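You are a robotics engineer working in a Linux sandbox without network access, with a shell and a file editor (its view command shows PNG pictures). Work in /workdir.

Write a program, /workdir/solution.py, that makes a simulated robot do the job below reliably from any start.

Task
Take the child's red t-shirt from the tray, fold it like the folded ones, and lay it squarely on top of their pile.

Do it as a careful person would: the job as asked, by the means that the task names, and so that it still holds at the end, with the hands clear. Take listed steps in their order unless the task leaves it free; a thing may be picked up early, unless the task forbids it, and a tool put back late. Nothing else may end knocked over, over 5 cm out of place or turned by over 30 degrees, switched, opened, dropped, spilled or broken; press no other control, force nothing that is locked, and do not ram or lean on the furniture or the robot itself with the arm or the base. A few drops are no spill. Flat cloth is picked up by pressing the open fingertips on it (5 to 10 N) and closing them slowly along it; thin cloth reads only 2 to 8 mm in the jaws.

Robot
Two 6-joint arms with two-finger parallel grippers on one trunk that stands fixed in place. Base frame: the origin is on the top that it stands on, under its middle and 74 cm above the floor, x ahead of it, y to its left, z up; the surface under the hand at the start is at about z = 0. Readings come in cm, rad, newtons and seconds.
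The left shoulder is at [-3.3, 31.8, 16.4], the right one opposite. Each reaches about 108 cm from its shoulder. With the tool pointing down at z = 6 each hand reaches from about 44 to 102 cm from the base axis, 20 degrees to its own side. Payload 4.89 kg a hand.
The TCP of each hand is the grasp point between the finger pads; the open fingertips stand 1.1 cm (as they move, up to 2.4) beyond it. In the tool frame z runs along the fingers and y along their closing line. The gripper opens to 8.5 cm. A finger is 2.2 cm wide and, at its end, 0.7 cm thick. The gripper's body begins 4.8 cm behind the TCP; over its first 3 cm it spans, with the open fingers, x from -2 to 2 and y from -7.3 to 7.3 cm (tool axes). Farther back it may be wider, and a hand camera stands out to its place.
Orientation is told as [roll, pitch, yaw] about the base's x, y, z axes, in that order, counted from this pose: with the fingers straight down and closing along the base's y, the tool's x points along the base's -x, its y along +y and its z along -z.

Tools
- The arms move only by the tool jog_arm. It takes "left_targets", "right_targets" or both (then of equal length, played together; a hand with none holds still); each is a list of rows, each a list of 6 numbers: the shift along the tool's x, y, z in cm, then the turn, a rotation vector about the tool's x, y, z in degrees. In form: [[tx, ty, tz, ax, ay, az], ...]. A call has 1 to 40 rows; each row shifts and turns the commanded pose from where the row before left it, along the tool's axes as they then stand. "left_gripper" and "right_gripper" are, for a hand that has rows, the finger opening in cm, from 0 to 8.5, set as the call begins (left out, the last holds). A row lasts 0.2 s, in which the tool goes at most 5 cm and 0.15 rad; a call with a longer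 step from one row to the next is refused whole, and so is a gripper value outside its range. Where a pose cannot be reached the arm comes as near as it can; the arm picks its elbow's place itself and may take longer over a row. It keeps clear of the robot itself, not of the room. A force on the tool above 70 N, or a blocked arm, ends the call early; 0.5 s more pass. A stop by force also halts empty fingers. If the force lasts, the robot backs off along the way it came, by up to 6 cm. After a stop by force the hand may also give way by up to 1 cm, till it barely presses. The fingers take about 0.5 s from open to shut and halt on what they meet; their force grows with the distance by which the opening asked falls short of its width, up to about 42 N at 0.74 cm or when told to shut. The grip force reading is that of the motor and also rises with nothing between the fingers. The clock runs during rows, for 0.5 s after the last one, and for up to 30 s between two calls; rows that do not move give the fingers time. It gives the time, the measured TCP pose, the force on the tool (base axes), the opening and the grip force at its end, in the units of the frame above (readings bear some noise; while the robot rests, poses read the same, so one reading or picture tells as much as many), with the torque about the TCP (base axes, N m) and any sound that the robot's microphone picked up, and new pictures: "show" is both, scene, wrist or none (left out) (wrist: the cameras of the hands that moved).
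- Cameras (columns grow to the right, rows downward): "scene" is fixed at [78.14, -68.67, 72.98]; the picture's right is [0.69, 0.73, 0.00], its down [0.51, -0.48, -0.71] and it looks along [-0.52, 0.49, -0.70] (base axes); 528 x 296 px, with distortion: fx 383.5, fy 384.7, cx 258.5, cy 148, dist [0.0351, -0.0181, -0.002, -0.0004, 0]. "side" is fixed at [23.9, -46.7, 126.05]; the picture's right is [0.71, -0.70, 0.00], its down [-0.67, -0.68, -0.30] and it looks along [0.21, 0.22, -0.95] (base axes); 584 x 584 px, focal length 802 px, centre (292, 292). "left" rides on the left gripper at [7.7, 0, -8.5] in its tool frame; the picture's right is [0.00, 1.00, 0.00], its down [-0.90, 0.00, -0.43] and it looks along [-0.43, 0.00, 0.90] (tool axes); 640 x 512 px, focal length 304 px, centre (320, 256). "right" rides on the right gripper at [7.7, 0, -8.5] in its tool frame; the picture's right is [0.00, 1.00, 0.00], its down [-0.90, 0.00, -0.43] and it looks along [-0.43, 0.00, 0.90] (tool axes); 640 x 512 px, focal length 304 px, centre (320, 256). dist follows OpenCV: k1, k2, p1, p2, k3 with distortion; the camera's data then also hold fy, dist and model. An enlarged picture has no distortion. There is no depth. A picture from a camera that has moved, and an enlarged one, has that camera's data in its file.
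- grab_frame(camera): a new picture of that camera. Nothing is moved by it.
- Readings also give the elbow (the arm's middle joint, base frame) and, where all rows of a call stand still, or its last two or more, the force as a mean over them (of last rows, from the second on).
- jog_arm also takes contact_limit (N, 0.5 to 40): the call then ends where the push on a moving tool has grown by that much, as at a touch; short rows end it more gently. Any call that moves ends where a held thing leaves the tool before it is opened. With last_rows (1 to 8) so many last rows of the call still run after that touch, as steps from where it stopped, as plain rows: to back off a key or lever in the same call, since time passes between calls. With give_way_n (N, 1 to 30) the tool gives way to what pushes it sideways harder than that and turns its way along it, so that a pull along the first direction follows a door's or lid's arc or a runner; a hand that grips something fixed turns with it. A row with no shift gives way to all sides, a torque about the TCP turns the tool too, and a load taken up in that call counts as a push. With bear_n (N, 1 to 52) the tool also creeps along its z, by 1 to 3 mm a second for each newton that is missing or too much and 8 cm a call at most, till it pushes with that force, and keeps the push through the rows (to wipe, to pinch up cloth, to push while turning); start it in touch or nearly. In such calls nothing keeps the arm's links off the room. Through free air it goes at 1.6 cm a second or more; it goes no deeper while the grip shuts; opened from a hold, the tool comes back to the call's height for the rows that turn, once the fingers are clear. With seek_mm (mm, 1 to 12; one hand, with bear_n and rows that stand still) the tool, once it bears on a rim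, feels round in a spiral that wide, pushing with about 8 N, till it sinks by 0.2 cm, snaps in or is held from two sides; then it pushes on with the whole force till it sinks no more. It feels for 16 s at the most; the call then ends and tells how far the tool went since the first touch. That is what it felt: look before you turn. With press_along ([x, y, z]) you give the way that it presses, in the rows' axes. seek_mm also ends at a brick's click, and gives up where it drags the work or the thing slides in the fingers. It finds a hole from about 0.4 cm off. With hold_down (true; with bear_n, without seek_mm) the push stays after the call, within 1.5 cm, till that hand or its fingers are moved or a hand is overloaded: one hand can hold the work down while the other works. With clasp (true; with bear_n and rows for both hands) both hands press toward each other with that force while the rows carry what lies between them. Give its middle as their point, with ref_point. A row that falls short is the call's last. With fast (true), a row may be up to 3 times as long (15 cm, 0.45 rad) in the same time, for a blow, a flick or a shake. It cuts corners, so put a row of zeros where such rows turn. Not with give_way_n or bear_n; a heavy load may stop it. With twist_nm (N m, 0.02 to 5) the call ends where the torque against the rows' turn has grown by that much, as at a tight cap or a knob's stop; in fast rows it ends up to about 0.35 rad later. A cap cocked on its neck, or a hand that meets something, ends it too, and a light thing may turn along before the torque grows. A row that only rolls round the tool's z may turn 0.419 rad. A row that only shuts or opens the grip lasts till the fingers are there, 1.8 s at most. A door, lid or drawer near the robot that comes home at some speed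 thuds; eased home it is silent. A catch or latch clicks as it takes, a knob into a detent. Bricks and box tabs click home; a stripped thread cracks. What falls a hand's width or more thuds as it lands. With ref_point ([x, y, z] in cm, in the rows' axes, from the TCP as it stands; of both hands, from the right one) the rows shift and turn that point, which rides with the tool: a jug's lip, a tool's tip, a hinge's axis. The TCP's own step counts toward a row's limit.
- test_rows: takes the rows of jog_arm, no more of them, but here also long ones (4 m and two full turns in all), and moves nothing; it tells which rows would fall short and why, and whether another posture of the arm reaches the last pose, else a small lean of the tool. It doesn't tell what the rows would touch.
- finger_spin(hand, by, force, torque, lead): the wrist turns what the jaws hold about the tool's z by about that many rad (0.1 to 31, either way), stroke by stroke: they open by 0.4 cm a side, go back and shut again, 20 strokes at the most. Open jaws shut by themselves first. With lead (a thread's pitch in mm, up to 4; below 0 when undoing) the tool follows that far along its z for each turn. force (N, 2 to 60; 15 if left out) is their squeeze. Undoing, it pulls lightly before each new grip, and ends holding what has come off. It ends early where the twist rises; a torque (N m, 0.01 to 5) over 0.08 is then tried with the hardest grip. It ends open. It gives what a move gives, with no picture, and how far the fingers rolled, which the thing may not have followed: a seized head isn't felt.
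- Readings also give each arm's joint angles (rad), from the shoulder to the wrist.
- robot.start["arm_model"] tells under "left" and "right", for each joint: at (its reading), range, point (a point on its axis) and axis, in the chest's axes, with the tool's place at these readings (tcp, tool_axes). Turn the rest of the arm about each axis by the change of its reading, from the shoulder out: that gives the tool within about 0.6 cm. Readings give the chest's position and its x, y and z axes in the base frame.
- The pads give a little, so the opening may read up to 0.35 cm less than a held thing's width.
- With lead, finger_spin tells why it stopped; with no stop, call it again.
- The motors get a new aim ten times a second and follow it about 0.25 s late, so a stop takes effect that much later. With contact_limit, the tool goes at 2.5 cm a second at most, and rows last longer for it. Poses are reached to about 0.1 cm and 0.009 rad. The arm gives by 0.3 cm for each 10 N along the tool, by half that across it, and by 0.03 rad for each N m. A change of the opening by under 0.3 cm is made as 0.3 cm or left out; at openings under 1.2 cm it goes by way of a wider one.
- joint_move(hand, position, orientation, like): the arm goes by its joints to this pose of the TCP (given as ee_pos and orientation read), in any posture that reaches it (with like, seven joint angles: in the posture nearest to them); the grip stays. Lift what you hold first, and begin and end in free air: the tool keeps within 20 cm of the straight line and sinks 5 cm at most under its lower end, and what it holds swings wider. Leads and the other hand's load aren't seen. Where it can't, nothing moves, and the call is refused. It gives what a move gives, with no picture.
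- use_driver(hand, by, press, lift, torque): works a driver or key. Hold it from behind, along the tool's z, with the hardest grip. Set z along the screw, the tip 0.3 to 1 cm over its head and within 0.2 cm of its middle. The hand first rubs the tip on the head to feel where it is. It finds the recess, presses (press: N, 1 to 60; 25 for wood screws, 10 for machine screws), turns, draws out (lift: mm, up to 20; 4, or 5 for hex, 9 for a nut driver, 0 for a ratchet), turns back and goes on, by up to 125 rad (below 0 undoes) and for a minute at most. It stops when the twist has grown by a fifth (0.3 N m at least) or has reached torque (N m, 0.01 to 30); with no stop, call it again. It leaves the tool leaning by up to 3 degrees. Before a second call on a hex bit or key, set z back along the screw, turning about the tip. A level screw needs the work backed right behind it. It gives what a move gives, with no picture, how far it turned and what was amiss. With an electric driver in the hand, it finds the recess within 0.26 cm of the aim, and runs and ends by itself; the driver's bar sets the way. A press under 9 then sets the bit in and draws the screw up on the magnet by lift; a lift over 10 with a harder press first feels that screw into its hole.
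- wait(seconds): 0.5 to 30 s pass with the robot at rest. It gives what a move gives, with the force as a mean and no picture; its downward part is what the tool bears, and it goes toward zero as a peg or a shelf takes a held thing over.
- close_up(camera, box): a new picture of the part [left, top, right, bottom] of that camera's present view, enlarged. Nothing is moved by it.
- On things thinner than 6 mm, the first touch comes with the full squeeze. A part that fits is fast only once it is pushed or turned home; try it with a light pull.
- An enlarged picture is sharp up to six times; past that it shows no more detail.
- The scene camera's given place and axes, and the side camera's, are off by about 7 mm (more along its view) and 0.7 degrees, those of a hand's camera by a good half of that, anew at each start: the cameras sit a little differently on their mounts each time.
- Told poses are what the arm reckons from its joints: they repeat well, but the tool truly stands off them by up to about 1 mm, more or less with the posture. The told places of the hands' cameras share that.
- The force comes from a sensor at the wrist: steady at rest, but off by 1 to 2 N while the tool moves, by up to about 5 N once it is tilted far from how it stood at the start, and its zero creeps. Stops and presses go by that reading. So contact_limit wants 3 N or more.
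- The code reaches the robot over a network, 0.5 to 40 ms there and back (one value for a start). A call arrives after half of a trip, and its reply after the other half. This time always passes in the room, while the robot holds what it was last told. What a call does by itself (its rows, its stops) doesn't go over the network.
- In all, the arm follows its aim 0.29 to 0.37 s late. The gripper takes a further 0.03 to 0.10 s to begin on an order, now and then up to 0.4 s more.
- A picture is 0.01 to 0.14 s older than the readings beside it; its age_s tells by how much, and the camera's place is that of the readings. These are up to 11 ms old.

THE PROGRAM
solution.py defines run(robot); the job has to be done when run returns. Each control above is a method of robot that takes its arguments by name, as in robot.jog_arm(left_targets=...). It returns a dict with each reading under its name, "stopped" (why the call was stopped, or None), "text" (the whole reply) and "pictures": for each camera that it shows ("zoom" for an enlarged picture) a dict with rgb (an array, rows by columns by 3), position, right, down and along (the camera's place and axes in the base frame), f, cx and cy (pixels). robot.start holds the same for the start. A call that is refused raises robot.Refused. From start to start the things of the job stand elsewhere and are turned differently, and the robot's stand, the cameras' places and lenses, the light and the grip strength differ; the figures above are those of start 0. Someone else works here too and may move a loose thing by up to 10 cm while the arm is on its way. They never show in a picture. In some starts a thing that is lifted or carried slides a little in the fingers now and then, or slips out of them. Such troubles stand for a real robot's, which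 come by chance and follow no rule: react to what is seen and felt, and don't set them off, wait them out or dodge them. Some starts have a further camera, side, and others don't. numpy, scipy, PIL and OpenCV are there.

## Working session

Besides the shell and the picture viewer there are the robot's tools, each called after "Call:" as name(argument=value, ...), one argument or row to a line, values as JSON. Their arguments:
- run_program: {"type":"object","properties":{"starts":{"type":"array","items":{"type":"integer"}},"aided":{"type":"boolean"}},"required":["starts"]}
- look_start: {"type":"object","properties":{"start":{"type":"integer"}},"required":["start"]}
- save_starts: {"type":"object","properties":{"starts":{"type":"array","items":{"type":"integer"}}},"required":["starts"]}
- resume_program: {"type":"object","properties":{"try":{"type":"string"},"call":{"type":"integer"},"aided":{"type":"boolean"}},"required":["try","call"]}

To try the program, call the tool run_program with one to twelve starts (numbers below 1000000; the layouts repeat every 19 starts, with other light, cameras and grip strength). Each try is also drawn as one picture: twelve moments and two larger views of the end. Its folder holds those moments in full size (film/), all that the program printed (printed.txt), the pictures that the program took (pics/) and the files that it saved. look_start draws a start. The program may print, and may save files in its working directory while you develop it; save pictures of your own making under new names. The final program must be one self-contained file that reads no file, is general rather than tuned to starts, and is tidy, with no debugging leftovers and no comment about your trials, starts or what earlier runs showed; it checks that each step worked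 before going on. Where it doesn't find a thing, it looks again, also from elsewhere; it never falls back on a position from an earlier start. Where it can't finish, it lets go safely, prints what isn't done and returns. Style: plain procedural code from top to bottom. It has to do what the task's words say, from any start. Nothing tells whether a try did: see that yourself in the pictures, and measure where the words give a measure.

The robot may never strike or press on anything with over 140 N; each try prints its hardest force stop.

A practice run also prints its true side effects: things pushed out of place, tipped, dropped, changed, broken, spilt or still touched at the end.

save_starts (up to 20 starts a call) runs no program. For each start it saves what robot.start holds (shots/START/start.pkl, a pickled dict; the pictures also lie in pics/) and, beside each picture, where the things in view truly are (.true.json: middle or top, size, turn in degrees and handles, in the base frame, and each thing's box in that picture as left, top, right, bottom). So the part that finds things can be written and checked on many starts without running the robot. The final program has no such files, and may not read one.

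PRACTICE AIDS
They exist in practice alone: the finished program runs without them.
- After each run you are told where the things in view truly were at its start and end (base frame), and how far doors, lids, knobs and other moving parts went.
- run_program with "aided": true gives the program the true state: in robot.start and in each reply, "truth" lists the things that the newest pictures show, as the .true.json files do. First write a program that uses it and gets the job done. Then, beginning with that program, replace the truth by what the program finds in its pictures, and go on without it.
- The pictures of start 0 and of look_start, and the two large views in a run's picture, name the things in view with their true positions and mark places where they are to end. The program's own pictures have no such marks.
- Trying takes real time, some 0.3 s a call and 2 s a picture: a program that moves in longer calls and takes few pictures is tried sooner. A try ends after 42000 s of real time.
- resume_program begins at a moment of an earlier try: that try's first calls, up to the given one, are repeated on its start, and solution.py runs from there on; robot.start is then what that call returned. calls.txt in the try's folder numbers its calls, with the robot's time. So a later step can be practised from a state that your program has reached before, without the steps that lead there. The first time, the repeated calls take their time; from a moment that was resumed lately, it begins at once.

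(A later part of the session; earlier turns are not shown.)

```bash
cd /workdir; ls dev dev/t; wc -l dev/p*.py solution.py
```

```text
dev:
__pycache__
build.sh
counter
data.py
fin.py
kin.py
lib0.py
lib1.py
mock.py
mont.py
old
ortho.py
p1_arms.py
p2_look.py
p35_shirt.py
p3_find.py
p4_plan.py
p5_steps.py
plan_view.py
pre.py
reach.pkl
shirts.py
show.py
sub.py
t
worlds.pkl
x_cal.py
x_carry.py
x_exp.py
x_gather.py
x_log.py
x_probe.py
x_slide.py

dev/t:
mkworlds.py
reach_c.py
t11.py
t12.py
t13.py
t14.py
t15.py
t16.py
t17.py
t6.py
t7.py
   322 dev/p1_arms.py
   103 dev/p2_look.py
   101 dev/p35_shirt.py
   148 dev/p3_find.py
   468 dev/p4_plan.py
   401 dev/p5_steps.py
    25 dev/plan_view.py
    12 dev/pre.py
  1570 solution.py
  3150 total
```

```bash
cd /workdir/dev; cat p1_arms.py
```

```text
"""Take the red t-shirt from its tray, fold it and lay it on the pile of folded ones.

The shirt is shaken out by its sleeves and laid flat on its face by its hem, with both hands. One
hand then folds the sides in and the hem up, and turns the bundle over onto the pile. All places
come from the hands' cameras. Lengths are in cm; angles are in rad unless they are called degrees.
"""
import contextlib
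import functools
import itertools

import cv2
import numpy as np
from scipy import ndimage
from scipy.spatial import cKDTree
from scipy.spatial.transform import Rotation

HANDS = ("left", "right")
OTHER = {"left": "right", "right": "left"}
UP = np.array([0.0, 0.0, 1.0])

# The robot: two mirrored six-joint arms and the camera mast between them.
MIRROR = {"left": -1, "right": 1}
SHOULDER = {"left": np.array([6.0, 42.0, 16.4]), "right": np.array([6.0, -42.0, 16.4])}
BASE_LINE = 3.0
UPPER_ARM, FOREARM, WRIST_OFFSET, WRIST, TOOL = 42.5, 39.2, 13.35, 10.0, 24.2
JOINT_LOW = np.array([-2.967, -1.658, 0.035, -1.152, 0.3, -3.054])
JOINT_HIGH = np.array([2.967, 1.955, 2.862, 4.765, 2.84, 3.054])
MAST = (np.array([[0.3, 0.0, 8.0], [0.0, 0.0, 0.0]]), np.array([[-17.0, 0.0, 82.0], [0.0, 0.0, 5.0]]),
        np.array([1.8, 5.4]))
LINK_RADII = np.array([7.6, 6.0, 5.0, 6.1, 4.3, 4.6, 4.1, 4.0, 1.9, 2.5, 1.4])
KEEP_OFF = 2.6
TOOL_DOWN = np.diag([-1.0, 1.0, -1.0])
FINGERTIP, FINGER_WIDTH = 2.4, 2.2
CAMERA_PLACE = np.array([7.7, 0.0, -8.5])
CAMERA_AXES = np.array([[0.0, 1.0, 0.0], [-0.903, 0.0, -0.429], [-0.429, 0.0, 0.903]])
FOCAL, PICTURE_MIDDLE = 303.8, np.array([320.0, 256.0])
WIDE_OPEN = 8.5
TUCKED = np.array([0.0, -0.62, 2.0, 1.38, np.pi / 2, 0.0])
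PARKED = np.array([-1.9, -0.3, 1.85, 1.55, np.pi / 2, 0.0])

# The things: the heights of the tray's rim and of the pile, how far the pile's board stands out under it,
# the hue from which on cloth counts as red, and about how long and wide a shirt is, flat and folded.
TRAY_RIM, PILE_HEIGHT, BOARD_MARGIN = 3.0, 5.0, 3.6
BOARD, BOARD_HEIGHT, BOARD_INSET, BOARD_PRESS = np.array([28.0, 24.0]), 0.8, 0.9, 15
RIM = np.array([place for place in itertools.product(np.linspace(-0.5, 0.5, 9), repeat=2) if 0.5 in np.abs(place)])
RED = 0.22
BODY, FOLDED = np.array([44.0, 32.0]), np.array([23.0, 18.5])

# Planning: the step between tool orientations, the grid of the reach maps and the heights of a pinch.
NOTCH = np.radians(15)
REACH_HALF, REACH_CELL, REACH_LEVELS = 102, 3.0, np.linspace(0.5, 45.5, 4)
APPROACH = (16.0, 12.0, 8.0, 4.0, 0.4)
PINCH = len(APPROACH) - 1
DEAD_END = 400

# The way of the fingertips that lay the hanging bundle on the pile (along, height).
LAY = np.array([(-22, 31), (-20.5, 27), (-17, 23.5), (-13.5, 20), (-10, 16.5), (-6.5, 13), (-3, 9.5), (0, 6.5)])
CARRY_INSET, CARRY_LEAD = 1.5, 2.5

# The ways of laying the shirt down with two hands, in a frame at the end of the stroke: the corners of the
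# stroke (along, height), one side of the outlines that the body and the sleeves come to lie on, and the
# places that both hands, or one of them, must be able to pinch afterwards.
STROKES = {
    "sleeves": {"way": [(-30, 42), (-30, 31.5)], "span": 42, "choices": 24, "both": [(-28, 14)], "either": [],
                "body": [(1, 0), (1, 16), (-30, 16), (-30, 0)], "sleeves": [(0, 22), (-5, 20)]},
    "hem": {"way": [(-41, 44), (-34, 38)], "span": 29, "choices": 12, "both": [(-39, 7.5), (2, 7.5)], "either": [(0, 15), (-30, 18), (-15, 0)],
            "body": [(2.5, 0), (2.5, 16), (-37, 16), (-42, 6), (-42, 0)], "sleeves": [(-25, 20), (-29, 22), (-33, 21)]},
    "relay": {"way": [(-12, 42), (-12, 31.5)], "span": 42, "choices": 40, "both": [(0, -21)], "either": [],
              "body": [(3, 0), (3, 16), (-14, 16), (-14, 0)], "sleeves": []},
}

# What is known at the moment: the robot, its last readings and what it has seen.
world = {}


class Setback(Exception):
    """A step did not work out."""


# ---------------------------------------------------------------- geometry

def unit(vector):
    return vector / np.linalg.norm(vector, axis=-1, keepdims=True)


def length(vector):
    return np.linalg.norm(vector, axis=-1)


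def dot(a, b):
    return np.einsum("...i,...i->...", a, b)


def wrap(angle):
    return (angle + np.pi) % (2 * np.pi) - np.pi


def heading(vector):
    return np.arctan2(vector[..., 1], vector[..., 0])


def direction(angle):
    return np.stack([np.cos(angle), np.sin(angle)], -1)


def leftward(vector):
    return np.stack([-vector[..., 1], vector[..., 0]], -1)


def raised(xy, z):
    xy = np.asarray(xy, float)
    return np.concatenate([xy, np.broadcast_to(np.asarray(z, float)[..., None], xy.shape[:-1] + (1,))], -1)


def subdivide(rows, counts):
    """The rows, with the step to each next one cut into so many equal parts."""
    parts = [np.linspace(a, b, int(n) + 1)[1:] for a, b, n in zip(rows, rows[1:], counts)]
    return np.concatenate([np.asarray(rows)[:1]] + parts)


def pick(capsules, index):
    starts, ends, radii = capsules
    return starts[..., index, :], ends[..., index, :], radii[index]


def gap(first, second):
    """The least distance between two sets of capsules (starts, ends, radii)."""
    u, v = (first[1] - first[0])[..., :, None, :], (second[1] - second[0])[..., None, :, :]
    w = first[0][..., :, None, :] - second[0][..., None, :, :]
    uu, vv, uv, uw, vw = dot(u, u), dot(v, v), dot(u, v), dot(u, w), dot(v, w)
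    s = np.clip((uv * vw - vv * uw) / np.maximum(uu * vv - uv * uv, 1e-9), 0, 1)
    t = np.clip((uv * s + vw) / vv, 0, 1)
    s = np.clip((uv * t - uw) / uu, 0, 1)
    squared = dot(w, w) + s * (s * uu + 2 * uw) + t * (t * vv - 2 * vw) - 2 * s * t * uv
    return (np.sqrt(np.maximum(squared, 0)) - first[2][:, None] - second[2]).min((-1, -2))


# ---------------------------------------------------------------- the arms

def arm_plane(hand, pan):
    """The level directions along the arm and toward the side on which its wrist is set off."""
    out = raised(direction(MIRROR[hand] * pan), 0)
    return out, MIRROR[hand] * np.cross(UP, out)


def skeleton(hand, q):
    """The elbow, the wrist's points, the TCP, the tool's axes and the arm's side at joint angles q."""
    out, side = arm_plane(hand, q[..., 0])
    lift, bend, pitch, swing, spin = (q[..., i, None] for i in range(1, 6))
    elbow = SHOULDER[hand] + UPPER_ARM * (np.sin(lift) * out + np.cos(lift) * UP)
    wrist = elbow + FOREARM * (np.sin(lift + bend) * out + np.cos(lift + bend) * UP)
    droop = lift + bend - pitch
    link = np.cos(droop) * out - np.sin(droop) * UP
    z = np.cos(swing) * side - np.sin(swing) * (np.cos(droop) * UP + np.sin(droop) * out)
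    x = -np.cos(spin) * link - MIRROR[hand] * np.sin(spin) * np.cross(z, link)
    knee = wrist + WRIST_OFFSET * side
    root = knee + WRIST * link
    return elbow, wrist, knee, root, root + TOOL * z, np.stack([x, np.cross(z, x), z], -1), side


def tool_pose(hand, q):
    return skeleton(hand, q)[4:6]


def joints_for(hand, tcp, axes):
    """The joint angles for a pose of the tool; NaN where it is out of reach."""
    x, z = axes[..., 0], axes[..., 2]
    root = tcp - TOOL * z - SHOULDER[hand]
    with np.errstate(invalid="ignore", divide="ignore"):
        pan = wrap(MIRROR[hand] * heading(root) - np.arcsin(WRIST_OFFSET / length(root[..., :2])))
        out, side = arm_plane(hand, pan)
        droop = np.arctan2(-dot(z, out), -z[..., 2])
        link = np.cos(droop)[..., None] * out - np.sin(droop)[..., None] * UP
        reach, rise = dot(root - WRIST * link, out), (root - WRIST * link)[..., 2]
        bend = np.arccos((reach ** 2 + rise ** 2 - UPPER_ARM ** 2 - FOREARM ** 2) / (2 * UPPER_ARM * FOREARM))
        lift = np.arctan2(reach, rise) - np.arctan2(FOREARM * np.sin(bend), UPPER_ARM + FOREARM * np.cos(bend))
        spin = MIRROR[hand] * np.arctan2(-dot(np.cross(z, link), x), -dot(link, x))
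        pitch = wrap(lift + bend - droop - 1.8) + 1.8
        return np.stack([pan, lift, bend, pitch, np.arccos(dot(z, side)), spin], -1)


def links(hand, q):
    """The arm as capsules: foot, shoulder, upper arm, elbow, forearm, wrist (3), camera, knuckles, tips."""
    elbow, wrist, knee, root, tcp, axes, side = skeleton(hand, q)
    x, y, z = np.moveaxis(axes, -1, 0)
    shoulder = np.broadcast_to(SHOULDER[hand], tcp.shape)
    ends = [(shoulder * [1, 1, 0], shoulder + UP), (shoulder, shoulder + 14.1 * side),
            (shoulder + 13.9 * side, elbow + 13.9 * side), (elbow + 15.7 * side, elbow - side),
            (elbow + 0.7 * side, wrist + 0.7 * side), (wrist - 1.6 * side, knee),
            (knee + 0.24 * (knee - root), root), (root - 2.1 * z, tcp - 9 * z),
            (tcp - 12 * z + 4 * x, tcp - 10.5 * z + 8.2 * x),
            (tcp - 6 * z - 5 * y, tcp - 6 * z + 5 * y), (tcp - 4.2 * y, tcp + 4.2 * y)]
    return np.stack([a for a, _ in ends], -2), np.stack([b for _, b in ends], -2), LINK_RADII


def clearance(hand, q, other_q=None):
    """How far the arm is from its limits, the table, the robot's body and the other arm."""
    arm = links(hand, q)
    moving, wrist = pick(arm, slice(2, None)), pick(arm, slice(5, None))
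    lowest = np.minimum(arm[0], arm[1])[..., 2] - LINK_RADII
    room = [gap(wrist, pick(arm, slice(0, 3))) - KEEP_OFF, gap(moving, MAST) - KEEP_OFF,
            lowest[..., 2:9].min(-1) - 5.5, lowest[..., 9] - 1,
            40 * (np.minimum(q - JOINT_LOW, JOINT_HIGH - q).min(-1) - 0.02), 20 * (q[..., 2] - 0.22)]
    if other_q is not None:
        room.append(gap(moving, links(OTHER[hand], other_q)) - KEEP_OFF)
    return np.nan_to_num(np.min(room, 0), nan=-99)


def crowding(room):
    """What it costs to have so little clearance."""
    return 0.5 * np.clip(3 - room, 0, None) ** 2 + 100 * (room < 0)


def leaning(closing, side, ahead, twist):
    """Tool axes for jaws that close along a heading, leant across and along that line, then twisted."""
    angles = np.stack(np.broadcast_arrays(side, ahead, closing + twist - np.pi / 2), -1)
    turn = Rotation.from_euler("yxz", angles.reshape(-1, 3)).as_matrix()
    return turn.reshape(angles.shape[:-1] + (3, 3)) @ TOOL_DOWN


def pose(hand):
    reading = world["reading"]
    turn = Rotation.from_euler("xyz", reading[hand + "_orientation"]).as_matrix()
    return np.array(reading[hand + "_ee_pos"], float), turn @ TOOL_DOWN


def joints(hand):
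    return np.delete(world["reading"][hand + "_joint angles"], 2)


def jog(rows, grip=None, **options):
    """One call of jog_arm with rows for each hand that is named."""
    for hand, targets in rows.items():
        options[hand + "_targets"] = np.asarray(targets, float).tolist()
        if grip is not None:
            options[hand + "_gripper"] = float(grip)
    world["reading"] = world["robot"].jog_arm(**options)
    return world["reading"]["stopped"]


def stay(hands, rows, grip=None, **options):
    return jog({hand: np.zeros((rows, 6)) for hand in hands}, grip, **options)


def follow(paths, step=4.5, grip=None, **options):
    """Move the hands together through their lists of poses."""
    paths = {hand: [pose(hand)] + list(path) for hand, path in paths.items()}
    rows = {hand: [] for hand in paths}
    for leg in range(len(next(iter(paths.values()))) - 1):
        moves = {}
        for hand, path in paths.items():
            (start, axes), (end, end_axes) = path[leg:leg + 2]
            moves[hand] = end - start, axes, Rotation.from_matrix(axes.T @ end_axes).as_rotvec()
        count = int(max(max(length(shift) / step, length(turn) / 0.145) for shift, _, turn in moves.values())) + 1
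        for (hand, (shift, axes, turn)), k in itertools.product(moves.items(), range(count)):
            axes = axes @ Rotation.from_rotvec(turn * k / count).as_matrix()
            rows[hand].append(np.r_[axes.T @ shift, np.degrees(turn)] / count)
    for first in range(0, len(next(iter(rows.values()))), 40):
        stopped = jog({hand: part[first:first + 40] for hand, part in rows.items()}, grip, **options)
        if stopped or "out of reach" in world["reading"]["text"]:
            break
    for hand, path in paths.items():
        if length(pose(hand)[0] - path[-1][0]) > 1.5 and not (stopped and "contact_limit" in options):
            raise Setback(f"the {hand} hand did not get where it was to go ({stopped or 'out of reach'})")


def poses(ways, part=slice(None)):
    """The lists of poses for this part of the hands' ways, which are given in joint angles."""
    return {hand: list(zip(*tool_pose(hand, way[part]))) for hand, way in ways.items()}


def free_route(hand, start, goal, other):
    """Joint angles along a clear way past the other arm, direct or by way of the tucked arm; else None."""
    if np.abs(goal - start).max() < 0.01:
        return np.array([start])
    floor = min(tool_pose(hand, np.array([start, goal]))[0][:, 2].min() - 1.5, 20)
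    needed = min(clearance(hand, start, other) - 0.2, max(clearance(hand, goal, other), 0) - 0.2, 1.5)
    if clearance(hand, goal, other) < needed:
        return None
    tucked = np.array([TUCKED + q * [1, 0, 0, 0, 0, 1] for q in (start, goal)])
    shares, best = np.linspace(0, 1, 6), None
    ways = [[start, start + a * (tucked[0] - start), goal + b * (tucked[1] - goal), goal]
            for a, b in itertools.product(shares, shares)]
    random = np.random.default_rng(0)
    detours = [[start, *(tucked + random.uniform(0, 0.9, (2, 1)) ** 2 * ([start, goal] - tucked) + shift), goal]
               for shift in random.normal(size=(200, 2, 6)) * [0.4, 0.15, 0.2, 0.3, 0.3, 0.4]]
    for batch in (ways, detours):
        for way in map(np.array, batch):
            steps = np.abs(np.diff(way, axis=0)).max(1)
            if best is None or steps.sum() < best[0]:
                route = subdivide(way, np.ceil(steps / 0.05))
                if clearance(hand, route, other).min() >= needed and tool_pose(hand, route)[0][:, 2].min() >= floor:
                    best = steps.sum(), route
        if best:
            return best[1]
    return None


def even_rows(hand, route):
    """The route thinned out to poses that are one full row apart."""
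    fine = subdivide(route, np.full(len(route) - 1, 4))
    tcp, axes = tool_pose(hand, fine)
    turns = Rotation.from_matrix(np.swapaxes(axes[:-1], 1, 2) @ axes[1:]).magnitude()
    effort = np.r_[0, np.cumsum(np.maximum(length(np.diff(tcp, axis=0)) / 4.3, turns / 0.138) + 1e-6)]
    marks = np.linspace(0, effort[-1], int(effort[-1]) + 2)[1:]
    return np.stack([np.interp(marks, effort, angle) for angle in fine.T], -1)


def travel(goals):
    """Take both empty hands to their joint angles, one by one. One arm may first have to wait aside."""
    now = {hand: joints(hand) for hand in HANDS}
    asides = [goals] + [dict.fromkeys(HANDS, TUCKED + [pan, 0, 0, 0, 0, 0]) for pan in (-1.9, -1.0, -2.6, 0.0)]
    for aside, (first, second) in itertools.product(asides, itertools.permutations(HANDS)):
        legs = [(first, now[first], aside[first], now[second]), (second, now[second], goals[second], aside[first]),
                (first, aside[first], goals[first], goals[second])]
        routes = list(itertools.takewhile(lambda route: route is not None, itertools.starmap(free_route, legs)))
        if len(routes) == len(legs):
            for (hand, *_), route in zip(legs, routes):
                if len(route) > 1:
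                    follow(poses({hand: even_rows(hand, route)}), grip=WIDE_OPEN)
            return
    raise Setback("the arms have no clear way")
```

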